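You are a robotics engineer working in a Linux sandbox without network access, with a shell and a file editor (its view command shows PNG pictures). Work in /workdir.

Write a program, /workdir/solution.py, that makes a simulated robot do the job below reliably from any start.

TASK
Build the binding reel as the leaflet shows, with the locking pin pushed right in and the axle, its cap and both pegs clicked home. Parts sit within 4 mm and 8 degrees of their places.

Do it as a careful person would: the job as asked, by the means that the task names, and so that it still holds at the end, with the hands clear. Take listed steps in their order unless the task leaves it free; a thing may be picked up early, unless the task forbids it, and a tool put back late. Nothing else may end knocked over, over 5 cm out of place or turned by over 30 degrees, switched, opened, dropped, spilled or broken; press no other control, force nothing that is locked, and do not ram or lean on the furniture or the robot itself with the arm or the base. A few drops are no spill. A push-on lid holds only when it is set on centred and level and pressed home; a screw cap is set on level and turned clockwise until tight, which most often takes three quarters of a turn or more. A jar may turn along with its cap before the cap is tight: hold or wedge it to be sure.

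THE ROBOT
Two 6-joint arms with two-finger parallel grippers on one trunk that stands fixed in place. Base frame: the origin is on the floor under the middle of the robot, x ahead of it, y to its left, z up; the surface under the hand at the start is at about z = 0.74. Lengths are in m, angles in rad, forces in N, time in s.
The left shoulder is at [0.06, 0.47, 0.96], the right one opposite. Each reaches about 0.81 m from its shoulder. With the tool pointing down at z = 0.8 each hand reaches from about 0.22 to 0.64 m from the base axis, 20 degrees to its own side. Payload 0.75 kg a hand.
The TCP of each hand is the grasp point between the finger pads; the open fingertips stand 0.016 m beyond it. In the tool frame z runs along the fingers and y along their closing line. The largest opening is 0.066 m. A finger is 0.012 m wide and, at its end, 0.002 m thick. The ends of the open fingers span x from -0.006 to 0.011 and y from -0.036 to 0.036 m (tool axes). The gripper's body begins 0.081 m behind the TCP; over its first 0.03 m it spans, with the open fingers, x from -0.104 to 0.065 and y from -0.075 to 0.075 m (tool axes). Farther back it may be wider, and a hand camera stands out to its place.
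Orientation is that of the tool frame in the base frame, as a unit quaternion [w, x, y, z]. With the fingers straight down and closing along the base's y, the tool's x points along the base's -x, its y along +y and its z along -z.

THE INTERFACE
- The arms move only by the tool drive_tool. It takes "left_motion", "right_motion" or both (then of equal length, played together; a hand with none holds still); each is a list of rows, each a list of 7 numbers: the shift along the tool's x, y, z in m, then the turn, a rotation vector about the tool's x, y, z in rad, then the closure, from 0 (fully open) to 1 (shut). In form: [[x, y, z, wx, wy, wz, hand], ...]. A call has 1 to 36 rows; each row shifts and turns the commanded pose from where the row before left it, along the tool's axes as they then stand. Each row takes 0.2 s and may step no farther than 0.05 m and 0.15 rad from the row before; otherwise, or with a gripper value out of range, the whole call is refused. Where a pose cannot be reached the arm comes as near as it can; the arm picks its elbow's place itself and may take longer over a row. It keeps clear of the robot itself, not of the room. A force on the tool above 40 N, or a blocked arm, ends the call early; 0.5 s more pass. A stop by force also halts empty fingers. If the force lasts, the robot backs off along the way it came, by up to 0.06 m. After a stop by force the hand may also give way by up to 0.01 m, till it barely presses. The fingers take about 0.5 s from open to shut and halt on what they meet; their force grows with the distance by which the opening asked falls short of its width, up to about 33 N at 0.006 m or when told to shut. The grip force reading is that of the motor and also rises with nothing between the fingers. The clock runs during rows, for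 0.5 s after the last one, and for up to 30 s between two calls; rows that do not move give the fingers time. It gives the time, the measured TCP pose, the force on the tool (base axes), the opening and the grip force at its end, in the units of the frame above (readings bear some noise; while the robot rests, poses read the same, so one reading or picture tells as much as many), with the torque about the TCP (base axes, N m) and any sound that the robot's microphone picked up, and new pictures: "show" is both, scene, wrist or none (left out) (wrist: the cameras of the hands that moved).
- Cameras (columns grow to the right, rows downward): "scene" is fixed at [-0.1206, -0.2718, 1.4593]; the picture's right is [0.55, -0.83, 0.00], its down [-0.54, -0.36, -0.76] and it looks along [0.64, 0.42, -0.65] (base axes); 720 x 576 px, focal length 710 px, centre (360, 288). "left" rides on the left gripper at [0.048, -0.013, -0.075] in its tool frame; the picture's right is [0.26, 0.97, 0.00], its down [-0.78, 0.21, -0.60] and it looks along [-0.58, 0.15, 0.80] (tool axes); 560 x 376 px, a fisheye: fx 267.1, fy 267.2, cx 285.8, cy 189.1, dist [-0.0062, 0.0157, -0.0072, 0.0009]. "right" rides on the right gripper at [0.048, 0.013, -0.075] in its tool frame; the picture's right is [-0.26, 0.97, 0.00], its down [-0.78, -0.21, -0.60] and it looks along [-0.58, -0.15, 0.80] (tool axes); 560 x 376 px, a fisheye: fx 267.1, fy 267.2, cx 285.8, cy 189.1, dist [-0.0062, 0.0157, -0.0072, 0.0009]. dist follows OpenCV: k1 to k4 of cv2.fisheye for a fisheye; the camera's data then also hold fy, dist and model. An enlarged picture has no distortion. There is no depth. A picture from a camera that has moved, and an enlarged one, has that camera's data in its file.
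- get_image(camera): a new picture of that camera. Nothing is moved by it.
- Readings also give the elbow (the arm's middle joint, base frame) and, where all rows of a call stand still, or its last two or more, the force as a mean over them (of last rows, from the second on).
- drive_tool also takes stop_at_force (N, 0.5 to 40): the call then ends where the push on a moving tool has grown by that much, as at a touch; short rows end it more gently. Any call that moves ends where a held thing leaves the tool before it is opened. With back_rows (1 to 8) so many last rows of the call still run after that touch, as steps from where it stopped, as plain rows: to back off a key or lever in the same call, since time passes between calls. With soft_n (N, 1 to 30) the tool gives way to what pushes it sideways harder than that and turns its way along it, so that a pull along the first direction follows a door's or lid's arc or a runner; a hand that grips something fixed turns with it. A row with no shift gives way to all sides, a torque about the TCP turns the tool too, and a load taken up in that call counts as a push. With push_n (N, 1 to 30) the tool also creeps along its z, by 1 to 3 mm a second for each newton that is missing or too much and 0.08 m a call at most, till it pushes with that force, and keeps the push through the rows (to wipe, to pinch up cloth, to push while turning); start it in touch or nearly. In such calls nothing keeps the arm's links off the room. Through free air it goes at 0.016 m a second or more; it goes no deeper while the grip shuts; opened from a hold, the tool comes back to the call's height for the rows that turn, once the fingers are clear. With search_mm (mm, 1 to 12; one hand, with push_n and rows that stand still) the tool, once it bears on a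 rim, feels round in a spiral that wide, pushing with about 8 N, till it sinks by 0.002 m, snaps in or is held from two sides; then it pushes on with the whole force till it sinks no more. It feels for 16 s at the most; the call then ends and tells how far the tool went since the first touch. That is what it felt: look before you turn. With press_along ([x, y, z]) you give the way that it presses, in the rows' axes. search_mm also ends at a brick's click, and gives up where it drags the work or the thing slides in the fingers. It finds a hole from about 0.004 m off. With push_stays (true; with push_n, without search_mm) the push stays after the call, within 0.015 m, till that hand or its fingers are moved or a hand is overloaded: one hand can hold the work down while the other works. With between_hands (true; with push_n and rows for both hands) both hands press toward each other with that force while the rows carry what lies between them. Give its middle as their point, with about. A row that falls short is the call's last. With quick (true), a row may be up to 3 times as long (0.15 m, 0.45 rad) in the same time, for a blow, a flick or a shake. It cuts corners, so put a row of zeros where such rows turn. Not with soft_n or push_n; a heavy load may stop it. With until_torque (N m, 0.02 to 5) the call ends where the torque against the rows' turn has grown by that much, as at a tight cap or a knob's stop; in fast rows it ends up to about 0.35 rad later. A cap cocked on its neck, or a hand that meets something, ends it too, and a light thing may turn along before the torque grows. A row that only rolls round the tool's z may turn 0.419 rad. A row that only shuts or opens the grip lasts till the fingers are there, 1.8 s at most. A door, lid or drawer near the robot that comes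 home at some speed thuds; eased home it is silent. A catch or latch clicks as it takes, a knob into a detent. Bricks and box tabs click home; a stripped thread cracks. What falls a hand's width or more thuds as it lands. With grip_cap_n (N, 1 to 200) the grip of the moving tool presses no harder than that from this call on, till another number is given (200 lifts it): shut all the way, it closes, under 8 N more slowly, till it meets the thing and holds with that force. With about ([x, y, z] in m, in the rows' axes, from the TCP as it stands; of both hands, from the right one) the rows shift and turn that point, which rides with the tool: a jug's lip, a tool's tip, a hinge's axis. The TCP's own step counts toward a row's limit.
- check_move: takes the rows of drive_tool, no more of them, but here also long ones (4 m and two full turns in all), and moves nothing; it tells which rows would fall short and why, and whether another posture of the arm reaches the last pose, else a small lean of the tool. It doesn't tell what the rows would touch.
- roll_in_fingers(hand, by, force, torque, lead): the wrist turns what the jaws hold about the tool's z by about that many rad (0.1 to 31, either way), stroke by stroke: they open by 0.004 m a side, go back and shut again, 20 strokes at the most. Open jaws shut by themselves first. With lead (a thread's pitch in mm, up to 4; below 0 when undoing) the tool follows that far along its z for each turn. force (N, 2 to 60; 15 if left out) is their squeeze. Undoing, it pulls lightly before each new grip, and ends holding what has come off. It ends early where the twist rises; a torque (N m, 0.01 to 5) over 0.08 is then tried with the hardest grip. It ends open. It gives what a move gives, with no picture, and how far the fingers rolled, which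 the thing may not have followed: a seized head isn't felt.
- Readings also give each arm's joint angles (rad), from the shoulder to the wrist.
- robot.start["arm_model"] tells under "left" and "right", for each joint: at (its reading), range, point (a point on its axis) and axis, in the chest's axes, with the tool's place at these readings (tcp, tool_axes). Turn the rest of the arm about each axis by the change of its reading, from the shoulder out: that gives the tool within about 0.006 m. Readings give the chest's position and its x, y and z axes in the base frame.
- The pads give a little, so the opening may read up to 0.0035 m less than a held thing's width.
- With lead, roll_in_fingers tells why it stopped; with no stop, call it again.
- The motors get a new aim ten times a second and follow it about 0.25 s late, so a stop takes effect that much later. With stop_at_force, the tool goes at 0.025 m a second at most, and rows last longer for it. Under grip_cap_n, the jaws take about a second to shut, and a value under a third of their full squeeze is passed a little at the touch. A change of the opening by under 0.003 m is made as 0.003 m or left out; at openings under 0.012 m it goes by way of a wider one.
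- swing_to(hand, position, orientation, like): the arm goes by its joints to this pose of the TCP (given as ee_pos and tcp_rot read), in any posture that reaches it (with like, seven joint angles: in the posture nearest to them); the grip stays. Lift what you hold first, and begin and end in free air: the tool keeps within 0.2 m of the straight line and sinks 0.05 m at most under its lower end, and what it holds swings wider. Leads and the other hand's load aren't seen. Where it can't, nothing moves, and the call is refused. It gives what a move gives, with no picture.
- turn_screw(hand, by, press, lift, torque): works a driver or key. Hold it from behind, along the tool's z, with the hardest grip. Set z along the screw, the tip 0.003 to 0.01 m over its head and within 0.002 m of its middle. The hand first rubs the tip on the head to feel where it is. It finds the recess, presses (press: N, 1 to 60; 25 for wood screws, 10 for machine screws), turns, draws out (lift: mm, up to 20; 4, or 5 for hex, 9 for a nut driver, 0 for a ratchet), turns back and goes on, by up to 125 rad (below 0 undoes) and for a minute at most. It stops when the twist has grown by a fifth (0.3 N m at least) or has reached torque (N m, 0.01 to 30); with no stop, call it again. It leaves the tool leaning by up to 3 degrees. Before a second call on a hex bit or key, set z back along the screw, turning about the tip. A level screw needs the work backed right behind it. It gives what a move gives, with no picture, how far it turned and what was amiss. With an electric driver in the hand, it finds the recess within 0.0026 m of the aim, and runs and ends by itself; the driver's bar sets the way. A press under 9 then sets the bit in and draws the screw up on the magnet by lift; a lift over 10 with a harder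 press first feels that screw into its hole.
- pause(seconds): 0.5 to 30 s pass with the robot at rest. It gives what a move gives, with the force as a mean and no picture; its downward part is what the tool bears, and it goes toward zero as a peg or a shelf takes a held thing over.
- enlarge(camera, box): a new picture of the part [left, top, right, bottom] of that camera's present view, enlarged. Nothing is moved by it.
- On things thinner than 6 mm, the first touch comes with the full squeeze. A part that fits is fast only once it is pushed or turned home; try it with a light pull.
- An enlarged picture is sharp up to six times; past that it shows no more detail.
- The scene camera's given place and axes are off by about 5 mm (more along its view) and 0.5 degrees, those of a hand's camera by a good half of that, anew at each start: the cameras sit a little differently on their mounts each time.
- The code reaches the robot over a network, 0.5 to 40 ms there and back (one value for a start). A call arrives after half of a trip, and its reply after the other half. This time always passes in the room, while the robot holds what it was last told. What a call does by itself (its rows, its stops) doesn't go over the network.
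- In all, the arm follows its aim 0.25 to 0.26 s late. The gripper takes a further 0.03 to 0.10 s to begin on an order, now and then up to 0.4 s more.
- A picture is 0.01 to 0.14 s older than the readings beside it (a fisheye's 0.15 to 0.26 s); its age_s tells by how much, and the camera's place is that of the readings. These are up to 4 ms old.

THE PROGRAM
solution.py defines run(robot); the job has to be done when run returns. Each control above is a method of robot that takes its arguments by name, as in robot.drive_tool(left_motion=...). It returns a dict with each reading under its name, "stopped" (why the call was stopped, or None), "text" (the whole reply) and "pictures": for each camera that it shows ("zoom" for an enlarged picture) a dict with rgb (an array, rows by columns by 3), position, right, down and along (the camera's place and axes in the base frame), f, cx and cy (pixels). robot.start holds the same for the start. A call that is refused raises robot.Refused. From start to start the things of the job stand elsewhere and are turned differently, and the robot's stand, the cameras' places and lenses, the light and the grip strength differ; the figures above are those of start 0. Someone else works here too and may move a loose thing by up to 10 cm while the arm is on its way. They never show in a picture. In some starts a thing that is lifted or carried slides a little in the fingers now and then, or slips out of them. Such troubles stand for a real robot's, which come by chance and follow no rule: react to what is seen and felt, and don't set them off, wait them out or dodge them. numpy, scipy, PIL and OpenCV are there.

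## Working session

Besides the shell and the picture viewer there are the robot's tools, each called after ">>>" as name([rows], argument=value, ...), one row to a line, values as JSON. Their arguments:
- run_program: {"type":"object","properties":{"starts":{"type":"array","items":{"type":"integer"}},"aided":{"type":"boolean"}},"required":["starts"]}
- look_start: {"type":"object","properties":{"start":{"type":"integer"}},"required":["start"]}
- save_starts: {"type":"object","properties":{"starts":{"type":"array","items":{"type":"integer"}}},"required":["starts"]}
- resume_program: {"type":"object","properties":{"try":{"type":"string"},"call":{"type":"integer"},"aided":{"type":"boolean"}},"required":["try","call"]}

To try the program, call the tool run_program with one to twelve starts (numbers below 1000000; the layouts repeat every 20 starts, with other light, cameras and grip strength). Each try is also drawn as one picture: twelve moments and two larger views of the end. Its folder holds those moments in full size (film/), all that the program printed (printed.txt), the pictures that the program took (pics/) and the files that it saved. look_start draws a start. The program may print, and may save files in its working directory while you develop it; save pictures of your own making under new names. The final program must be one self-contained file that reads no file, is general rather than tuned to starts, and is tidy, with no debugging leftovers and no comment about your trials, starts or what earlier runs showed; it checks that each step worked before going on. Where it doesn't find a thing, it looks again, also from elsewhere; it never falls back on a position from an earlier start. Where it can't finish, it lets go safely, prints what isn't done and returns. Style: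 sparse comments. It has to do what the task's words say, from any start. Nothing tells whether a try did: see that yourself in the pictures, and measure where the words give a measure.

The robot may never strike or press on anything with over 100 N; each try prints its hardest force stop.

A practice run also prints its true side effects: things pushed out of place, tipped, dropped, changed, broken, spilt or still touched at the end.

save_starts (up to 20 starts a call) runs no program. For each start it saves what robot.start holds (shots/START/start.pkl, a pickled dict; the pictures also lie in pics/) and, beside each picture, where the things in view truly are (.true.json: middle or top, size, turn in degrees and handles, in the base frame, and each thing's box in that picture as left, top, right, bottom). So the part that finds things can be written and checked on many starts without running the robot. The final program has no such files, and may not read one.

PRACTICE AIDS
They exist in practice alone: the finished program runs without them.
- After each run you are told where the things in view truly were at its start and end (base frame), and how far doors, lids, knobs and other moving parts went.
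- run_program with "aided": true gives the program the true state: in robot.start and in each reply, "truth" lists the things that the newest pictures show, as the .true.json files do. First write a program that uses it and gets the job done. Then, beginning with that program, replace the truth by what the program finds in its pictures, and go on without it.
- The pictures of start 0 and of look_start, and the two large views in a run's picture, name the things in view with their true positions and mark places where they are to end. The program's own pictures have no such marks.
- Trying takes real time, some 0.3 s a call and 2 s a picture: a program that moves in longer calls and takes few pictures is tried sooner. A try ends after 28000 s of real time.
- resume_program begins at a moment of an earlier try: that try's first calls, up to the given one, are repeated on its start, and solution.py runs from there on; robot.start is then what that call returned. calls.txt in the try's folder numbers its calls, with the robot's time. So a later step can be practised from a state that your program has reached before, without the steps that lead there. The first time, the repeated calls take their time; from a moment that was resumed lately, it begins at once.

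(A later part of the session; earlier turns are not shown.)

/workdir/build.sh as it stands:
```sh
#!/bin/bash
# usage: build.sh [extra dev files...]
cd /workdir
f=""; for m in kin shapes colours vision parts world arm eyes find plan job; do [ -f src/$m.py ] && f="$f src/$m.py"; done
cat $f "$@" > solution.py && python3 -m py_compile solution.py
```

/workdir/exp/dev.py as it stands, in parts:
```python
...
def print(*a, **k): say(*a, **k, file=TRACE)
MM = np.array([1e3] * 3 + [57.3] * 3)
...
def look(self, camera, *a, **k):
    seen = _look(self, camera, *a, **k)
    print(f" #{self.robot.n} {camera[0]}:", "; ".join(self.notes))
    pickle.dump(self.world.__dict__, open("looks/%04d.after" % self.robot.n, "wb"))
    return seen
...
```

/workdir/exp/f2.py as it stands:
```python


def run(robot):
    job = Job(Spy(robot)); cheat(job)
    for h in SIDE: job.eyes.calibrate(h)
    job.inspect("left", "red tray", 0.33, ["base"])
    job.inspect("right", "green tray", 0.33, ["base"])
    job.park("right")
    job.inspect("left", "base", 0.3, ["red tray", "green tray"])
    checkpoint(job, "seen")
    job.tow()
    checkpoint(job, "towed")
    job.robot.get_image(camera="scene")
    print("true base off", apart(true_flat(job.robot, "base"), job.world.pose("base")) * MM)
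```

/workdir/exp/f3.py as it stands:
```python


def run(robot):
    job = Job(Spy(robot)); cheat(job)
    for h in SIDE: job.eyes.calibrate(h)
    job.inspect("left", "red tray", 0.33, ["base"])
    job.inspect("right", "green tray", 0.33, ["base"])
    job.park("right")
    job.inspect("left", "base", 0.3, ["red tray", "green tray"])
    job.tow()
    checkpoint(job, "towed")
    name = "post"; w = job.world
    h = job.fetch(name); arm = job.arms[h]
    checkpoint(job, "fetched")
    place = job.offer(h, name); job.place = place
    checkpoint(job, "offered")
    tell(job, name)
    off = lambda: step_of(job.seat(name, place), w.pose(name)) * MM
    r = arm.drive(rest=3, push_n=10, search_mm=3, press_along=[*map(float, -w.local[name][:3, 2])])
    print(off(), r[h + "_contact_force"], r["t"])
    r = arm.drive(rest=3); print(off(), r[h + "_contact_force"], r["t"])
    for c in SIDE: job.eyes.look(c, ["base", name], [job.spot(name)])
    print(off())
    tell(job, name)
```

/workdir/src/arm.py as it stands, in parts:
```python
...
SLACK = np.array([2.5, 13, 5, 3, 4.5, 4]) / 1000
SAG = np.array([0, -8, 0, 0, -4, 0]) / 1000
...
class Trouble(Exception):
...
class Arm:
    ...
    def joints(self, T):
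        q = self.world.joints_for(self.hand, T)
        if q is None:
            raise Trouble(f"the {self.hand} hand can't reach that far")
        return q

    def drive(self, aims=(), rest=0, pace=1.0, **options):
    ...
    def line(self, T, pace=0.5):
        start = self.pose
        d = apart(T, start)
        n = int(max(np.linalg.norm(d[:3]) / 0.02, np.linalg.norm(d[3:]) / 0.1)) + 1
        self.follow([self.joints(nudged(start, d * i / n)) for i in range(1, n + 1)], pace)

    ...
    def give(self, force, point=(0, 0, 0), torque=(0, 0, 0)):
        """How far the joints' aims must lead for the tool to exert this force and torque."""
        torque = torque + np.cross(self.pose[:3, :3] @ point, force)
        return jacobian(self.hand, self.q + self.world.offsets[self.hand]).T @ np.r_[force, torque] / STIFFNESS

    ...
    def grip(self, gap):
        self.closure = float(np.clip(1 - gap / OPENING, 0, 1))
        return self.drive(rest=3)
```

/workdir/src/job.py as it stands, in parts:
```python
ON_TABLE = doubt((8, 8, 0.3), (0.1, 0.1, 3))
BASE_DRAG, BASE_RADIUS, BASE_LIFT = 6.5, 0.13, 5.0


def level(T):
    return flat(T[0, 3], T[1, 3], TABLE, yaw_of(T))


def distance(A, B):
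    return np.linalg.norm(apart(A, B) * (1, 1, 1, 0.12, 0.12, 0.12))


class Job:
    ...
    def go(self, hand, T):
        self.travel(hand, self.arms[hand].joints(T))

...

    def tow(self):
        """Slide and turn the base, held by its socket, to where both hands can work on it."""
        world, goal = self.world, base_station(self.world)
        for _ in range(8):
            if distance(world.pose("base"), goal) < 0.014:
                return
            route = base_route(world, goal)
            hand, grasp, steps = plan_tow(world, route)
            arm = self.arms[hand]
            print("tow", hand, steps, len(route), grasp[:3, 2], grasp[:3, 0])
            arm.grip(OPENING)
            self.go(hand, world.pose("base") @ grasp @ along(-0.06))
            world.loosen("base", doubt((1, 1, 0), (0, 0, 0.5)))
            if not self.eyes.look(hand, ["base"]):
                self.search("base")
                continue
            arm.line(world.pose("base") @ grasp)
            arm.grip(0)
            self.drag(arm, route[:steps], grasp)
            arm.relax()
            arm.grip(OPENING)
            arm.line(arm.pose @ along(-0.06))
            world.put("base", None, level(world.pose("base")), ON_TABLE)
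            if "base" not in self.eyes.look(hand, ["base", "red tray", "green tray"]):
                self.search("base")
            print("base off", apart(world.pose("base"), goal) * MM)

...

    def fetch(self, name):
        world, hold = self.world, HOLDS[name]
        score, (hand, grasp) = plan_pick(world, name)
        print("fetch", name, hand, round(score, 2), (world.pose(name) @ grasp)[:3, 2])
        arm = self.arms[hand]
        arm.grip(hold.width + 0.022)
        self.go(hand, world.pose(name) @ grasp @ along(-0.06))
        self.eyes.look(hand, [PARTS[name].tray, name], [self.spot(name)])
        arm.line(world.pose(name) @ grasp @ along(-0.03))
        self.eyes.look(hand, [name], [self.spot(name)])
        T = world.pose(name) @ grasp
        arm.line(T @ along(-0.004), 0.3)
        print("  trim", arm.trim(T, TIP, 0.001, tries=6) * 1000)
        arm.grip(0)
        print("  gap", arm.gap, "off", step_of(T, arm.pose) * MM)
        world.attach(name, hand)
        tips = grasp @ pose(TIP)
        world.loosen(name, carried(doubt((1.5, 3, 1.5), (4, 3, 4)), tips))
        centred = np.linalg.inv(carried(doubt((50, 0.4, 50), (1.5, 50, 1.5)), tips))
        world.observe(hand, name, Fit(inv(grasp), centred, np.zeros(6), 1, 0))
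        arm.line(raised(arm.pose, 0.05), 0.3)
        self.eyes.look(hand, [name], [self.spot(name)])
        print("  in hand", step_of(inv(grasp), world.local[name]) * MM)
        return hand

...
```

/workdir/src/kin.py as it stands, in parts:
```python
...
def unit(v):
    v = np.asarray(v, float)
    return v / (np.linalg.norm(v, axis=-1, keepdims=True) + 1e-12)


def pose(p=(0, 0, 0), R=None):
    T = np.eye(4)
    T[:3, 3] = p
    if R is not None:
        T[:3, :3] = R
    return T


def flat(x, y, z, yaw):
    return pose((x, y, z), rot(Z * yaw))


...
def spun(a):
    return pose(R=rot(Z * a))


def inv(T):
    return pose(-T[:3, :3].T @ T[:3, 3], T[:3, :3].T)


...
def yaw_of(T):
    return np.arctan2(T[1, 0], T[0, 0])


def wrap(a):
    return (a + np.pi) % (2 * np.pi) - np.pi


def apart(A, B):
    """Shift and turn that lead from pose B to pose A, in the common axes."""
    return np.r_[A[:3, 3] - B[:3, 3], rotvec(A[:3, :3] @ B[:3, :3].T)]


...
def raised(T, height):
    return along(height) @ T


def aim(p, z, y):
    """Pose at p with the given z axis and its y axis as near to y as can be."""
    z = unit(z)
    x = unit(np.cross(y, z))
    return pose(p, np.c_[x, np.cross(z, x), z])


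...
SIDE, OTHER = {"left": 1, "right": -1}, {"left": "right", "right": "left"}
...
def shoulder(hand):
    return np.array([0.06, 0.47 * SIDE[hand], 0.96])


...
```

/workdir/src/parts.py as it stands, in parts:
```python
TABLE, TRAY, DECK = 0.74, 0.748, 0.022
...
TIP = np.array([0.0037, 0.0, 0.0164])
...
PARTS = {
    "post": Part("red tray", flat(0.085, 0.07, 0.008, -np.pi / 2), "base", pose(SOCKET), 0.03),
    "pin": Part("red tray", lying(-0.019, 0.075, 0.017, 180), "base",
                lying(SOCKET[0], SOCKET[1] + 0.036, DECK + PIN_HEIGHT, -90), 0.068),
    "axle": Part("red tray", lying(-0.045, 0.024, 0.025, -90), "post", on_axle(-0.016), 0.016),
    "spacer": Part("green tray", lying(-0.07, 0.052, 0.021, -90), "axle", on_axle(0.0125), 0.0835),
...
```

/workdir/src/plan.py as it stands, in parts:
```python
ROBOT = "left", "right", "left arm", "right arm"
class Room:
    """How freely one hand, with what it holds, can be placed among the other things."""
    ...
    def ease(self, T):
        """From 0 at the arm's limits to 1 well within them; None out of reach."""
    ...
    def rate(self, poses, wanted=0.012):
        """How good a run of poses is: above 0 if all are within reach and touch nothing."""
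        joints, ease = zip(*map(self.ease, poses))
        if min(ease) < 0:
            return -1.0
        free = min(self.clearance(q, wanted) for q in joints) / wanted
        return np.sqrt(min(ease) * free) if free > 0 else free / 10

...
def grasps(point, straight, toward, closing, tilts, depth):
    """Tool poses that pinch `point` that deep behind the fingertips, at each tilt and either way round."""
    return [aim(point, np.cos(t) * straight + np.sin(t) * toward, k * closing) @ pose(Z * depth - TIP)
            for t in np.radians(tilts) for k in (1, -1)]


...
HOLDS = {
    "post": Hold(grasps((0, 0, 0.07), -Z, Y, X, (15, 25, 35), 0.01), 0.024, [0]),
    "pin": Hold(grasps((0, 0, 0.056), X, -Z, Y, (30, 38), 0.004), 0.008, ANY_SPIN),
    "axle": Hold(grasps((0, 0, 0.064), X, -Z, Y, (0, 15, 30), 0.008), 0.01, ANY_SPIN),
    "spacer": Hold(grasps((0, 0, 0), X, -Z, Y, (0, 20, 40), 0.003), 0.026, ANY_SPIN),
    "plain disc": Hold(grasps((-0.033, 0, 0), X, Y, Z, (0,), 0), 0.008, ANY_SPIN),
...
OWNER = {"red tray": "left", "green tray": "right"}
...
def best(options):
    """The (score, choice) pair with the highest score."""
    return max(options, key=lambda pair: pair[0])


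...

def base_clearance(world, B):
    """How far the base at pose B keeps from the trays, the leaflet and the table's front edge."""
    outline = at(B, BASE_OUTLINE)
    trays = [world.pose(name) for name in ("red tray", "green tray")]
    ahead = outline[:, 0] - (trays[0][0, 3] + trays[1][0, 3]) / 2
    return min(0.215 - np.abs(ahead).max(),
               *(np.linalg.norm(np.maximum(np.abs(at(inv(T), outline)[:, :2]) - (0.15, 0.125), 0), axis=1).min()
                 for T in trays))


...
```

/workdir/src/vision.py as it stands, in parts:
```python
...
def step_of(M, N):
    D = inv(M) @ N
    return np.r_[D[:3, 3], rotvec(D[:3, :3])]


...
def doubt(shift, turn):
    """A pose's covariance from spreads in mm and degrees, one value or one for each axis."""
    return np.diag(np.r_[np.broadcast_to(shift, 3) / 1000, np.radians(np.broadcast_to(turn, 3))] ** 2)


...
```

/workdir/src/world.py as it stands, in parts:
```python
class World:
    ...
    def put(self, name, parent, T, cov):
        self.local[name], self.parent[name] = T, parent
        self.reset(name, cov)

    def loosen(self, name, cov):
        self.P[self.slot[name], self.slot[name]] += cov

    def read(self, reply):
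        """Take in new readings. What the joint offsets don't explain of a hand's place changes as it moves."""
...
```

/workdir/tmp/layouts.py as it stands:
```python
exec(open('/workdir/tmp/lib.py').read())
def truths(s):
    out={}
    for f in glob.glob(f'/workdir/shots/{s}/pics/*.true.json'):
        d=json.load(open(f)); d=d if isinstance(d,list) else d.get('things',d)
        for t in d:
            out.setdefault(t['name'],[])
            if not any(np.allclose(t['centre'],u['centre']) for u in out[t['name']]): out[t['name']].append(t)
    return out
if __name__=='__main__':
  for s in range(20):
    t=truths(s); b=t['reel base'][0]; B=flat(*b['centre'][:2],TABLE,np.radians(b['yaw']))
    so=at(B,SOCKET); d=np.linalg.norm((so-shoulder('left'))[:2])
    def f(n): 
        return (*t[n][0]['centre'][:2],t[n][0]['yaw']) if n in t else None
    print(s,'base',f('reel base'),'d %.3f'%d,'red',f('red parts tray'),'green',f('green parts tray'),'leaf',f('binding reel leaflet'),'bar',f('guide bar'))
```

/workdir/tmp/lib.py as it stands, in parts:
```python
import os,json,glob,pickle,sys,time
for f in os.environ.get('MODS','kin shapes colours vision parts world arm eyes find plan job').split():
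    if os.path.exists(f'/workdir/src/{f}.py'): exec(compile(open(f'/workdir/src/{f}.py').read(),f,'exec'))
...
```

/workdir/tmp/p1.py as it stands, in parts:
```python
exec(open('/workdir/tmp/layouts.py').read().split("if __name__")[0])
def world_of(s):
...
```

```bash
cd /workdir && python3 - <<'E'
s=open('src/plan.py').read()
a=s.index('def base_clearance')
s=s[:a].rstrip()+'\n'
open('src/plan.py','w').write(s)
s=open('src/parts.py').read()
import re
s=re.sub(r'BASE_OUTLINE = .*\n','',s)
open('src/parts.py','w').write(s)
E
cat > src/slide.py <<'E'


# On the table's plane, points and directions are complex numbers.
BASE_HALF, TRAY_HALF = 0.13 + 0.085j, 0.15 + 0.125j
BASE_DRAG, BASE_RADIUS = 9.0, 0.125
Shove = namedtuple("Shove", "point force length")
SHOVES = Shove(*map(np.array, zip(*[
    (k * point, k * inward * np.exp(1j * skew), length)
    for point, inward in [(x + 0.085j, -1j) for x in (-0.108, -0.06, -0.02, 0.02, 0.06, 0.108)]
    + [(0.13 + y * 1j, -1) for y in (-0.062, -0.02, 0.02, 0.062)]
    for k in (1, -1) for skew in (-0.2, 0, 0.2) for length in (0.012, 0.025, 0.042, 0.06)])))


def planar(T):
    return T[0, 3] + 1j * T[1, 3], yaw_of(T)


def spatial(c, z=0.0):
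    return np.stack(np.broadcast_arrays(np.real(c), np.imag(c), z), -1)


def shoved(place, yaw, shove, part=1.0):
    """Where the base gets to when it is pushed at a point of its edge."""
    turn = (np.conj(shove.point) * shove.force).imag / BASE_RADIUS ** 2 * shove.length * part
    return place + shove.force * shove.length * part * np.exp(1j * (yaw + turn / 2)), yaw + turn


def base_clearance(world, place, yaw):
    """How far the base there keeps from the trays, the leaflet and the table's front edge."""
    def corners(c, a, half):
        return [c + k * np.exp(1j * a) * h for k in (1, -1) for h in (half, np.conj(half))]

    def outside(points, c, a, half):
        local = [(p - c) * np.exp(-1j * a) for p in points]
        return [np.maximum(abs(p.real) - half.real, abs(p.imag) - half.imag) for p in local]

    trays, own = [planar(world.pose(name)) for name in OWNER], corners(place, yaw, BASE_HALF)
    gaps = [0.215 - abs((p - (trays[0][0] + trays[1][0]) / 2).real) for p in own]
    for tray in trays:
        gaps += outside(own, *tray, TRAY_HALF) + outside(corners(*tray, TRAY_HALF), place, yaw, BASE_HALF)
    return np.min(gaps, 0)


def station_rating(rooms, B):
    """How easily the hands reach their work with the base at pose B."""
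    return min(max(rooms[OWNER[PARTS[name].tray]].ease(B @ PARTS[name].place @ spun(spin) @ grasp)[1]
                   for spin in spins for grasp in HOLDS[name].grasps[-2:])
               for name, spins in (("post", [0]), ("roll", [-1.2, 1.2]), ("cap", [-1.2, -0.9, 0.9, 1.2])))


def base_station(world):
    """Where the base has to stand for both hands to reach their work, with the axle toward the robot."""
    rooms, options = {hand: Room(world, hand) for hand in SIDE}, []
    middle = np.mean([world.pose(name)[0, 3] for name in OWNER])
    for x in middle + np.arange(-0.06, 0.001, 0.015):
        for yaw in np.radians([160, 167, 174, 181]):
            for y in np.arange(0.07, 0.28, 0.01):
                free, B = base_clearance(world, x + 1j * y, yaw), flat(x, y, TABLE, yaw)
                if free > 0.02:
                    options.append((min(station_rating(rooms, B), 0.9) + min(free, 0.035) * 5 + 0.2 * yaw, B))
    return best(options)[1]


def within_reach(point, force):
    """Roughly, whether either hand can push there in that direction."""
    wrists = [point - 0.216 * force * lean for lean in (0.3, 0.3 + 0.5j, 0.3 - 0.5j, 0.5j, -0.5j)]
    return np.min([abs(w - complex(*shoulder(hand)[:2])) for w in wrists for hand in SIDE], 0) < 0.57


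def rank_shoves(world, goal, depth=9, beam=250):
    """The first shoves of the best ways to the goal, by a beam search."""
    place, yaw = map(np.atleast_1d, planar(world.pose("base")))
    target, heading = planar(goal)
    heading, first = yaw[0] + wrap(heading - yaw[0]), None
    least = min(0.014, base_clearance(world, place, yaw)[0] - 0.002)
    for _ in range(depth):
        ends = [shoved(place[:, None], yaw[:, None], SHOVES, part) for part in (0, 0.5, 1)]
        fine = np.all([within_reach(p + SHOVES.point * np.exp(1j * a), SHOVES.force * np.exp(1j * a))
                       for p, a in ends[::2]] + [base_clearance(world, *end) > least for end in ends[1:]], 0)
        row, column = np.nonzero(fine)
        place, yaw = ends[2][0][fine], ends[2][1][fine]
        first = column if first is None else first[row]
        left = np.hypot(abs(place - target) / 0.015, (yaw - heading) / 0.07)
        order = np.argsort(left)
        cells = np.round([place.real / 0.008, place.imag / 0.008, yaw / 0.04]).T[order[:20 * beam]]
        order = order[np.sort(np.unique(cells, axis=0, return_index=True)[1])[:beam]]
        place, yaw, first = place[order], yaw[order], first[order]
        if not len(order) or left[order[0]] < 0.8:
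            break
    return [Shove(*(column[i] for column in SHOVES)) for i in dict.fromkeys(first)]


def plan_shove(world, shove):
    """The hand and its poses for a shove, from beside the base's edge to the end: (score, (hand, poses))."""
    place, yaw = planar(world.pose("base"))
    track = [p + np.exp(1j * a) * shove.point for p, a in (shoved(place, yaw, shove, t) for t in np.linspace(0, 1, 5))]
    ahead = spatial(shove.force * np.exp(1j * shoved(place, yaw, shove, 0.5)[1]))
    side, options = np.cross(Z, ahead), []
    for hand in SIDE:
        room = Room(world, hand, 0, skip=("base", *ROBOT))
        for lean in (0.4, 0.2, 0.0):
            for sway in (-0.7, -0.35, 0, 0.35, 0.7):
                for k in (1, -1):
                    back = ahead * (0.005 + 0.004 * (0.4 - lean) / 0.4)
                    poses = [aim(spatial(p, TABLE + 0.011) - back, lean * ahead + sway * side - Z, k * side) @ pose(-TIP)
                             for p in track]
                    begin = pose(-0.012 * spatial(shove.force * np.exp(1j * yaw))) @ poses[0]
                    score = room.rate([begin, raised(begin, 0.05), poses[2], poses[4]], 0.005)
                    options.append((score * (1 + lean - 0.3 * abs(sway)), (hand, [begin, *poses])))
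    return best(options)
E
sed -i 's/find plan job/find plan slide job/' build.sh tmp/lib.py
python3 - <<'E'
s=open('/workdir/src/job.py').read()
a=s.index('    def tow('); b=s.index('    def fetch')
s=s[:a]+'''    def slide_base(self):
        """Push the base round with the fingertips, to where both hands can work on it."""
        world = self.world
        for _ in range(24):
            goal, B = base_station(world), world.pose("base")
            rooms = {hand: Room(world, hand) for hand in SIDE}
            print("base off", apart(B, goal)[[0, 1, 5]] * MM[[0, 1, 5]], round(station_rating(rooms, B), 2), round(station_rating(rooms, goal), 2))
            if (distance(B, goal) < 0.035 and abs(wrap(yaw_of(B) - 3.02)) < 0.25
                    and station_rating(rooms, B) > min(station_rating(rooms, goal) - 0.12, 0.7)):
                return
            for shove in rank_shoves(world, goal)[:12]:
                score, (hand, poses) = plan_shove(world, shove)
                if score > 0.2:
                    break
            else:
                raise Trouble("the base can't be pushed into reach")
            self.shove(self.arms[hand], shove, poses)
        raise Trouble("the base won't go where both hands reach it")

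    def shove(self, arm, shove, poses):
        world, B = self.world, self.world.pose("base")
        arm.grip(0)
        self.go(arm.hand, raised(poses[0], 0.05))
        world.loosen("base", doubt((1, 1, 0), (0, 0, 0.5)))
        if not self.eyes.look(arm.hand, ["base"]):
            return self.search("base")
        poses = [level(world.pose("base")) @ inv(level(B)) @ T for T in poses]
        place, yaw = planar(world.pose("base"))
        arm.line(poses[0])
        arm.line(poses[1], 0.3)
        drag = BASE_DRAG / np.hypot(1, (np.conj(shove.point) * shove.force).imag / BASE_RADIUS)
        aims = []
        for T, t in zip(poses[1:], np.linspace(0, 1, 5)):
            force = spatial(drag * shove.force * np.exp(1j * shoved(place, yaw, shove, t)[1]), -1.5)
            q = arm.joints(T)
            aims.append(q + SAG + SLACK * np.clip((arm.joints(poses[-1]) - arm.q) / 0.01, -1, 1) + arm.give(force, TIP))
        arm.drive(aims, pace=0.3)
        print("  shove", arm.hand, np.round(shove, 3), poses[0][:3, 2], "end", apart(arm.pose @ pose(TIP), poses[-1] @ pose(TIP))[:3] * 1000, self.robot.last[arm.hand + "_contact_force"])
        arm.line(pose(-0.01 * unit(force)) @ arm.pose)
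        arm.line(raised(arm.pose, 0.06))
        place, yaw = shoved(place, yaw, shove)
        world.put("base", None, flat(place.real, place.imag, TABLE, yaw), doubt((7, 7, 0.3), (0.1, 0.1, 4)))
        if "base" not in self.eyes.look(arm.hand, ["base", *OWNER]):
            self.search("base")
        print("  miss", step_of(flat(place.real, place.imag, TABLE, yaw), world.pose("base"))[[0, 1, 5]] * MM[[0, 1, 5]], "of", np.degrees(wrap(yaw - yaw_of(B))).round())

'''+s[b:]
s=s.replace("BASE_DRAG, BASE_RADIUS, BASE_LIFT = 6.5, 0.13, 5.0\n","")
open('/workdir/src/job.py','w').write(s)
s=open('/workdir/tmp/p1.py').read().replace('''split("if __name__")''','''split("if __na"+"me__")''')
open('/workdir/tmp/p1.py','w').write(s)
E
cat > tmp/p2.py <<'E'
exec(open('/workdir/tmp/p1.py').read().split("if __name__")[0])
rng=np.random.default_rng(0)
for s in map(int,sys.argv[1:]):
    W=world_of(s); goal=base_station(W); out=[]; t=time.time(); rooms={h:Room(W,h) for h in SIDE}
    y0=np.degrees(wrap(yaw_of(W.pose('base'))-yaw_of(goal)))
    for i in range(20):
        B=W.pose('base')
        if distance(B,goal)<.035 and abs(wrap(yaw_of(B)-3.02))<.25 and station_rating(rooms,B)>min(station_rating(rooms,goal)-.12,.7): break
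        for k,sh in enumerate(rank_shoves(W,goal)[:12]):
            sc,(h,P)=plan_shove(W,sh)
            if sc>.2: break
        else: out.append('FAIL'); break
        p,y=shoved(*planar(B),sh,rng.uniform(.85,1.15)); y+=rng.normal()*.03; out.append(f'{h[0]}{"*"*k}{np.degrees(wrap(y-yaw_of(B))):.0f}')
        W.local['base']=flat(p.real,p.imag,TABLE,y)
    print(s,'%.0f:'%y0,*out,'(%.0fs)'%(time.time()-t))
E
export OMP_NUM_THREADS=1; python3 tmp/p2.py $(seq 0 9) > tmp/o1 & python3 tmp/p2.py $(seq 10 19) > tmp/o2; wait; cat tmp/o1 tmp/o2
```

```text
0 162: l-20 l-23 l-29 l-18 l-30 r-11 l-21 l-11 (4s)
1 -147: l10 l9 l**17 l29 l25 l21 l29 l6 (5s)
2 -4: l5 (0s)
3 -70: l28 l27 l21 r-2 (1s)
4 128: l-16 l-27 l-21 l**-12 r-17 l-14 l-22 (4s)
5 -129: l20 l11 l8 l9 l12 r-3 l19 l29 r*8 l28 r-14 (11s)
6 -55: l32 l33 r-11 (2s)
7 76: l-7 l-19 r-19 l*-12 l-14 l-7 (3s)
8 -32: l26 r6 (1s)
9 93: l-29 l**-19 l-20 l-29 l5 (3s)
10 120: l***-18 l*-8 l*****-8 FAIL (4s)
11 108: l-23 l-30 l-21 l-30 l*-9 (2s)
12 85: l0 l-24 l-21 l-5 l-24 l**-3 l-5 (4s)
13 -69: l17 l25 l28 (1s)
14 170: l-27 l-28 l-25 l-18 l-27 l-14 l-21 l-11 (5s)
15 30: l-14 l-15 (1s)
16 -41: l28 r*5 r2 l****5 r*-6 l***7 l-5 (4s)
17 -22: l15 l8 (1s)
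18 33: r-10 l-27 (1s)
19 77: l-29 l-26 l-9 l*-12 (3s)
```

```bash
cd /workdir && python3 - <<'E'
s=open('src/slide.py').read()
s=s.replace('''def rank_shoves(world, goal, depth=9, beam=250):
    """The first shoves of the best ways to the goal, by a beam search."""''','''def first_shove(world, goal, allowed, depth=9, beam=250):
    """The number of the shove that begins the best way to the goal, by a beam search."""''')
s=s.replace('''        row, column = np.nonzero(fine)
''','''        if first is None:
            fine &= allowed
        if not fine.any():
            break
        row, column = np.nonzero(fine)
''').replace("if not len(order) or left[order[0]] < 0.8","if left[order[0]] < 0.8")
s=s.replace('''    return [Shove(*(column[i] for column in SHOVES)) for i in dict.fromkeys(first)]
''','''    return None if first is None else first[0]
''')
s=s.replace('''def plan_shove(world, shove):''','''def shove_poses(world, shove):''')
s+='''

def plan_shove(world, goal):
    allowed = np.ones(len(SHOVES.point), bool)
    while (i := first_shove(world, goal, allowed)) is not None:
        shove = Shove(*(column[i] for column in SHOVES))
        score, (hand, poses) = shove_poses(world, shove)
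        if score > 0.2:
            return shove, hand, poses
        allowed &= (SHOVES.point != shove.point) | (SHOVES.length < shove.length)
    raise Trouble("the base can't be pushed into reach")
'''
open('src/slide.py','w').write(s)
s=open('src/job.py').read()
a=s.index('            for shove in rank'); b=s.index('            self.shove(self.arms')
s=s[:a]+"            shove, hand, poses = plan_shove(world, goal)\n"+s[b:]
open('src/job.py','w').write(s)
s=open('tmp/p2.py').read()
a=s.index('        for k,sh'); b=s.index('        p,y=')
s=s[:a]+"        sh,h,P=plan_shove(W,goal); k=0\n"+s[b:]
open('tmp/p2.py','w').write(s)
E
export OMP_NUM_THREADS=1; python3 tmp/p2.py 10 10 10 16 16 5 > tmp/o1 & python3 tmp/p2.py 12 12 7 4 1 14 > tmp/o2; wait; cat tmp/o1 tmp/o2; sed -i 's/job.tow()/job.slide_base()/' exp/f2.py exp/f3.py; ./build.sh exp/dev.py exp/f2.py
```

```text
10 120: l-18 l-8 l-8 l4 l-4 l-0 l1 l-3 l2 l2 l-1 l-2 l2 l-6 l2 l-2 l5 l1 l-1 l3 (135s)
12 85: l0 l-23 l-25 l-16 l-22 l3 l-0 l-2 l0 l3 l2 (10s)
12 85: l1 l-28 l-33 l-2 l-1 l-2 l-1 l-1 l-2 l-0 l-12 (9s)
7 76: l-6 l-9 l-2 l-11 l-7 r-22 l-9 l-9 (7s)
4 128: l-18 l-25 l-26 l-15 l-22 l-19 (6s)
1 -147: l8 l20 l22 l32 l33 l18 l11 (5s)
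14 170: l-28 l-22 l-19 l-20 l-24 l-15 r-22 l-22 (5s)Traceback (most recent call last):
  File "/workdir/tmp/p2.py", line 9, in <module>
    sh,h,P=plan_shove(W,goal); k=0
           ~~~~~~~~~~^^^^^^^^
  File "slide", line 125, in plan_shove
Trouble: the base can't be pushed into reach
```

>>> run_program(starts=[29], aided=true)

```text
start 29: the program ran to its end; ended at 169 s after 106 calls; force stops 0; side effects: none; picture: runs/020_start29/film.png
truly, at the start (base frame, m): reel base middle [0.434, 0.262, 0.766], turned -86.0 degrees; reel post middle [0.529, 0.66, 0.808], turned -96.0 degrees; locking pin middle [0.382, 0.665, 0.757], turned -90.0 degrees; spacer middle [0.372, 0.011, 0.761], turned -164.0 degrees; plain disc middle [0.517, 0.038, 0.803], turned -167.0 degrees; binding roll middle [0.516, -0.029, 0.786], turned -164.0 degrees; crank disc middle [0.515, -0.11, 0.803], turned 89.0 degrees; guide bar middle [0.474, 0.588, 0.754], turned -99.0 degrees; reel axle middle [0.399, 0.562, 0.765], turned -91.0 degrees; axle cap middle [0.37, -0.071, 0.762], turned 92.0 degrees; guide peg middle [0.544, 0.57, 0.776], turned -90.0 degrees; guide peg middle [0.544, 0.51, 0.776], turned -90.0 degrees; green parts tray middle [0.441, -0.042, 0.755], turned -91.0 degrees; red parts tray middle [0.444, 0.59, 0.754], turned -90.0 degrees; binding reel leaflet middle [0.748, 0.219, 0.873], turned -81.0 degrees
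truly, at the end (base frame, m): reel base middle [0.391, 0.189, 0.766], turned 180.0 degrees; reel post middle [0.529, 0.66, 0.808], turned -96.0 degrees; locking pin middle [0.382, 0.665, 0.757], turned -90.0 degrees; spacer middle [0.372, 0.011, 0.761], turned -164.0 degrees; plain disc middle [0.517, 0.038, 0.803], turned -167.0 degrees; binding roll middle [0.516, -0.029, 0.786], turned -164.0 degrees; crank disc middle [0.515, -0.11, 0.803], turned 89.0 degrees; guide bar middle [0.474, 0.588, 0.754], turned -99.0 degrees; reel axle middle [0.399, 0.562, 0.765], turned -91.0 degrees; axle cap middle [0.37, -0.071, 0.762], turned 92.0 degrees; guide peg middle [0.544, 0.57, 0.776], turned -90.0 degrees; guide peg middle [0.544, 0.51, 0.776], turned -90.0 degrees; red parts tray middle [0.444, 0.59, 0.754], turned -90.0 degrees; binding reel leaflet middle [0.753, 0.22, 0.873], turned -82.0 degrees; green parts tray middle [0.441, -0.042, 0.755], turned -91.0 degrees
```

```bash
cd /workdir && r=runs/020_start29; tail -n +6 $r/trace.txt | cut -c1-170 | head -40
```

```text
== seen call 17 t 26.1
base off [50.73 60.43 93.44] -1.0 0.46
 #21 l: base 0.92/113 1.1mm 0.4d
  shove left [-0.11-0.09j -0.2 +0.98j  0.06+0.j  ] [ 0.29  0.56 -0.78] end [ 3.8  -5.76  2.14] [-11.6, 0.6, 6.3]
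 #28 l: base 0.88/160 9.6mm 2.0d; red tray 0.88/89 1.1mm 0.2d; green tray -
  miss [ 3.52  7.19 -1.76] of -27.0
base off [115.41  56.9   64.38] -1.0 0.46
 #32 l: base 0.98/127 1.0mm 0.3d
  shove left [ 0.13+0.02j -0.98-0.2j   0.01+0.j  ] [ 0.6   0.18 -0.78] end [-3.16  6.42 -5.16] [-1.0, -12.3, -3.0]
 #39 l: base 0.97/136 5.4mm 1.0d; red tray -; green tray -
  miss [-3.34  2.24  0.9 ] of -0.0
base off [120.75  70.74  64.8 ] -1.0 0.46
 #43 l: base 0.87/217 1.1mm 0.6d
  shove left [ 0.02+0.09j -0.2 -0.98j  0.01+0.j  ] [ 0.19  0.27 -0.94] end [-3.92  1.01 -1.79] [13.4, -10.6, -1.0]
 #50 l: base 0.92/231 4.2mm 1.0d; red tray -; green tray 0.65/42 4.6mm 1.4d
  miss [-0.56 -4.38 -0.94] of 0.0
base off [107.91  80.27  63.93] -1.0 0.46
 #54 l: base 1.00/87 0.4mm 0.1d
  shove left [0.11+0.09j 0.2 -0.98j 0.04+0.j  ] [-0.13 -0.3  -0.94] end [2.19 2.87 3.37] [10.5, -5.2, 0.5]
 #61 l: base 0.64/96 5.7mm 0.3d; red tray -; green tray 0.80/86 2.6mm 0.8d
  miss [-4.46 -0.68  0.25] of -19.0
base off [ 71.25 100.43  45.36] -1.0 0.46
 #65 l: base 0.90/115 1.6mm 0.2d
  shove left [-0.13+0.06j  0.98+0.2j   0.06+0.j  ] [ 0.12 -0.35 -0.93] end [11.38 29.84  2.58] [13.4, 7.0, -1.6]
 #72 l: base 0.89/145 11.1mm 4.4d; red tray -; green tray -
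  miss [-7.66 -5.97  4.29] of -19.0
base off [36.73 64.77 30.46] -1.0 0.46
 #76 l: base 0.91/199 1.0mm 0.4d
  shove left [-0.06-0.09j  0.  +1.j    0.04+0.j  ] [-0.12 -0.45 -0.88] end [ 1.74  3.6  -0.15] [-6.9, 10.1, 2.0]
 #83 l: base 0.89/201 1.6mm 2.8d; red tray -; green tray 0.07/6 1.2mm 0.1d
  miss [ 0.46 -1.58 -2.76] of -9.0
base off [54.98 28.8  18.46] -1.0 0.46
 #87 l: base 1.00/86 0.5mm 0.3d
  shove left [-0.13+0.06j  0.98+0.2j   0.06+0.j  ] [ 0.12 -0.31 -0.94] end [16.21 21.36  5.73] [14.4, 6.9, 7.6]
 #94 l: base 0.82/86 10.1mm 5.4d; red tray -; green tray 0.95/98 1.0mm 0.4d
  miss [-7.8  -4.38  5.18] of -19.0
base off [ 6.8  21.29  4.87] 0.2 0.52
 #98 l: base 0.92/211 0.7mm 0.5d
  shove left [-0.06-0.09j  0.2 +0.98j  0.03+0.j  ] [-0.05 -0.37 -0.93] end [-4.69  2.06 -3.65] [-3.2, 10.6, 1.1]
 #105 l: base 0.90/200 4.1mm 2.3d; red tray -; green tray -
```

```bash
cd /workdir && python3 tmp/v.py 018 345 204:1r 204:1 207:1r 207:1 173:0 173:1 224:1 221:1 && python3 - <<'E'
exec(open('/workdir/tmp/p1.py').read().split("if __name__")[0])
for s in range(20):
    t=truths(s); l=t.get('binding reel leaflet'); g=t['green parts tray'][0]
    if l: l=l[0]; print(s,round(l['centre'][0]-g['centre'][0],3),l['centre'][1],l['size'],l['yaw'],l['tilt'],l['foot_top_z'],end=' | ')
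E
```

```text
Traceback (most recent call last):
  File "/workdir/tmp/v.py", line 22, in <module>
    im=shown(cam,W,pics[k],raw,hands)
                   ~~~~^^^
IndexError: list index out of range
```

View /workdir/tmp/a.png

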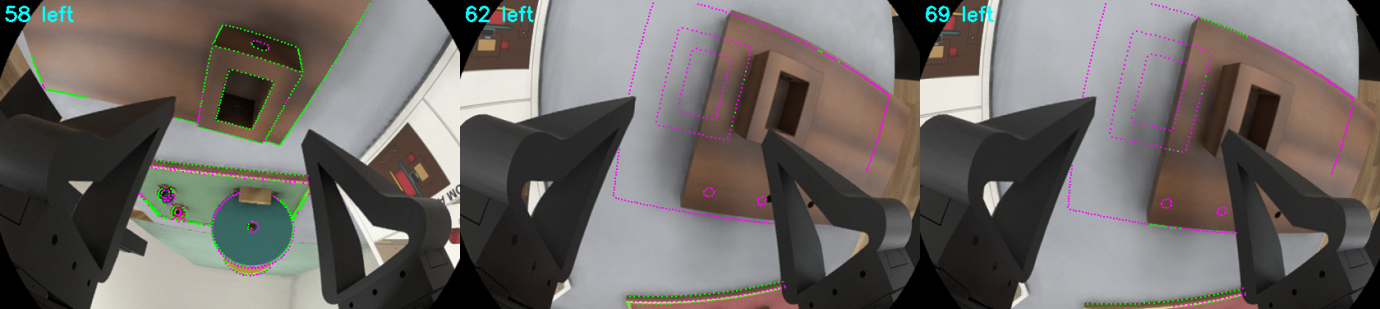

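```bash
cd /workdir && sed -i 's/im=shown(cam,W,pics\[k\],raw,hands)/k=min(k,len(pics)-1); im=shown(cam,W,pics[k],raw,hands)/' tmp/v.py && rm tmp/a.png; python3 tmp/v.py 018 345 204:1r 204:1 207:1r 207:1 173:0 173:1 224:1 221:1 && python3 - <<'E'
exec(open('/workdir/tmp/p1.py').read().split("if __name__")[0])
for s in range(20):
    t=truths(s); l=t.get('binding reel leaflet'); g=t['green parts tray'][0]
    if l: l=l[0]; print(s,round(l['centre'][0]-g['centre'][0],3),l['centre'][1],l['yaw'],end=' | ')
    if l: L=l
print(L)
E
```

```text
8 0.316 0.099 -76.0 | 9 0.307 0.219 -81.0 | 10 0.313 0.282 -89.0 | 13 0.28 0.313 -91.0 | 14 0.313 0.188 -92.0 | 18 0.286 0.15 -90.0 | {'name': 'binding reel leaflet', 'centre': [0.726, 0.15, 0.873], 'size': [0.42, 0.193, 0.265], 'yaw': -90.0, 'tilt': 0, 'foot_top_z': [0.74, 1.005], 'box': [309, 0, 619, 266]}
```

View /workdir/tmp/a.png

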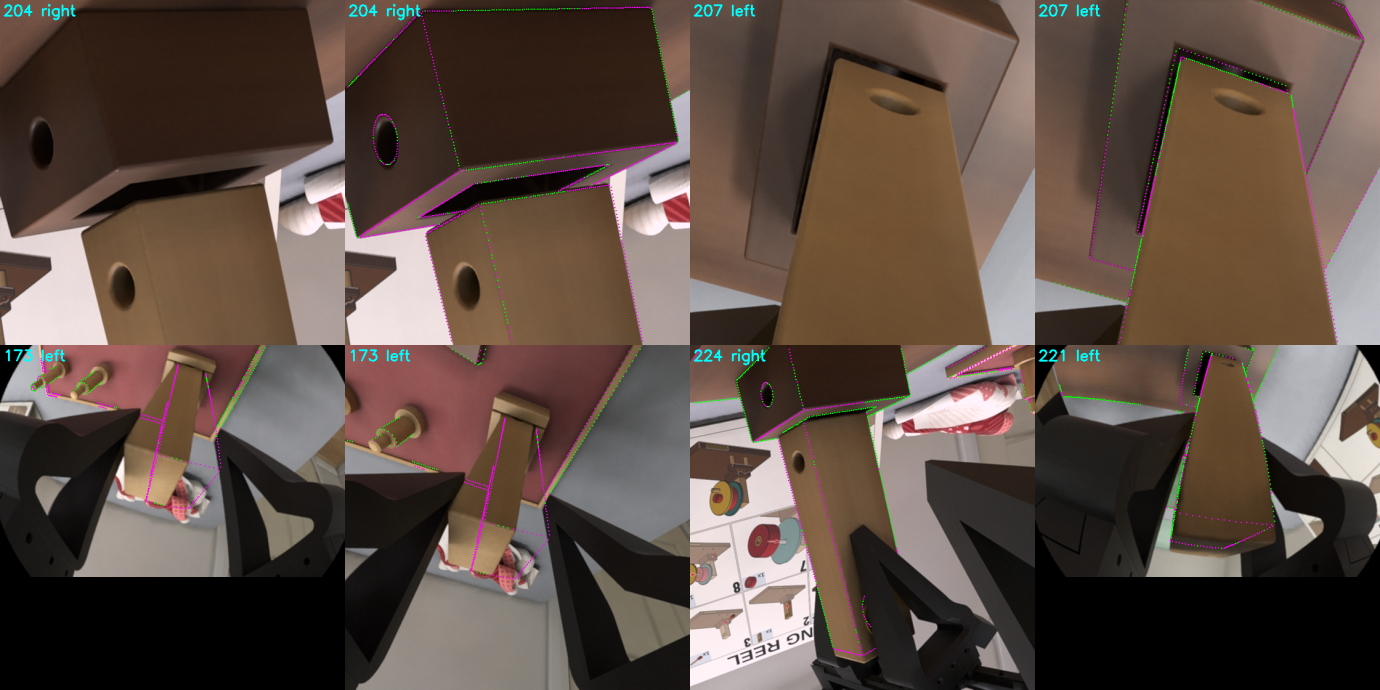

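```bash
cd /workdir && ls && wc -l src/*.py exp/*.py && cat build.sh
```

```text
__pycache__
build.sh
exp
pics
runs
shots
solution.py
src
start0
tmp
  117 src/arm.py
   16 src/colours.py
   60 src/eyes.py
  148 src/job.py
  140 src/kin.py
  134 src/parts.py
  161 src/plan.py
  133 src/shapes.py
  125 src/slide.py
  190 src/vision.py
  100 src/world.py
   38 exp/common.py
  122 exp/dev.py
   32 exp/e1.py
   16 exp/e2.py
   36 exp/e3.py
   14 exp/e4.py
   28 exp/e5.py
   21 exp/e6.py
   35 exp/e7.py
   12 exp/e8.py
   12 exp/e9.py
   25 exp/f1.py
   14 exp/f2.py
   24 exp/f3.py
 1753 total
#!/bin/bash
# usage: build.sh [extra dev files...]
cd /workdir
f=""; for m in kin shapes colours vision parts world arm eyes find plan slide job; do [ -f src/$m.py ] && f="$f src/$m.py"; done
cat $f "$@" > solution.py && python3 -m py_compile solution.py
```

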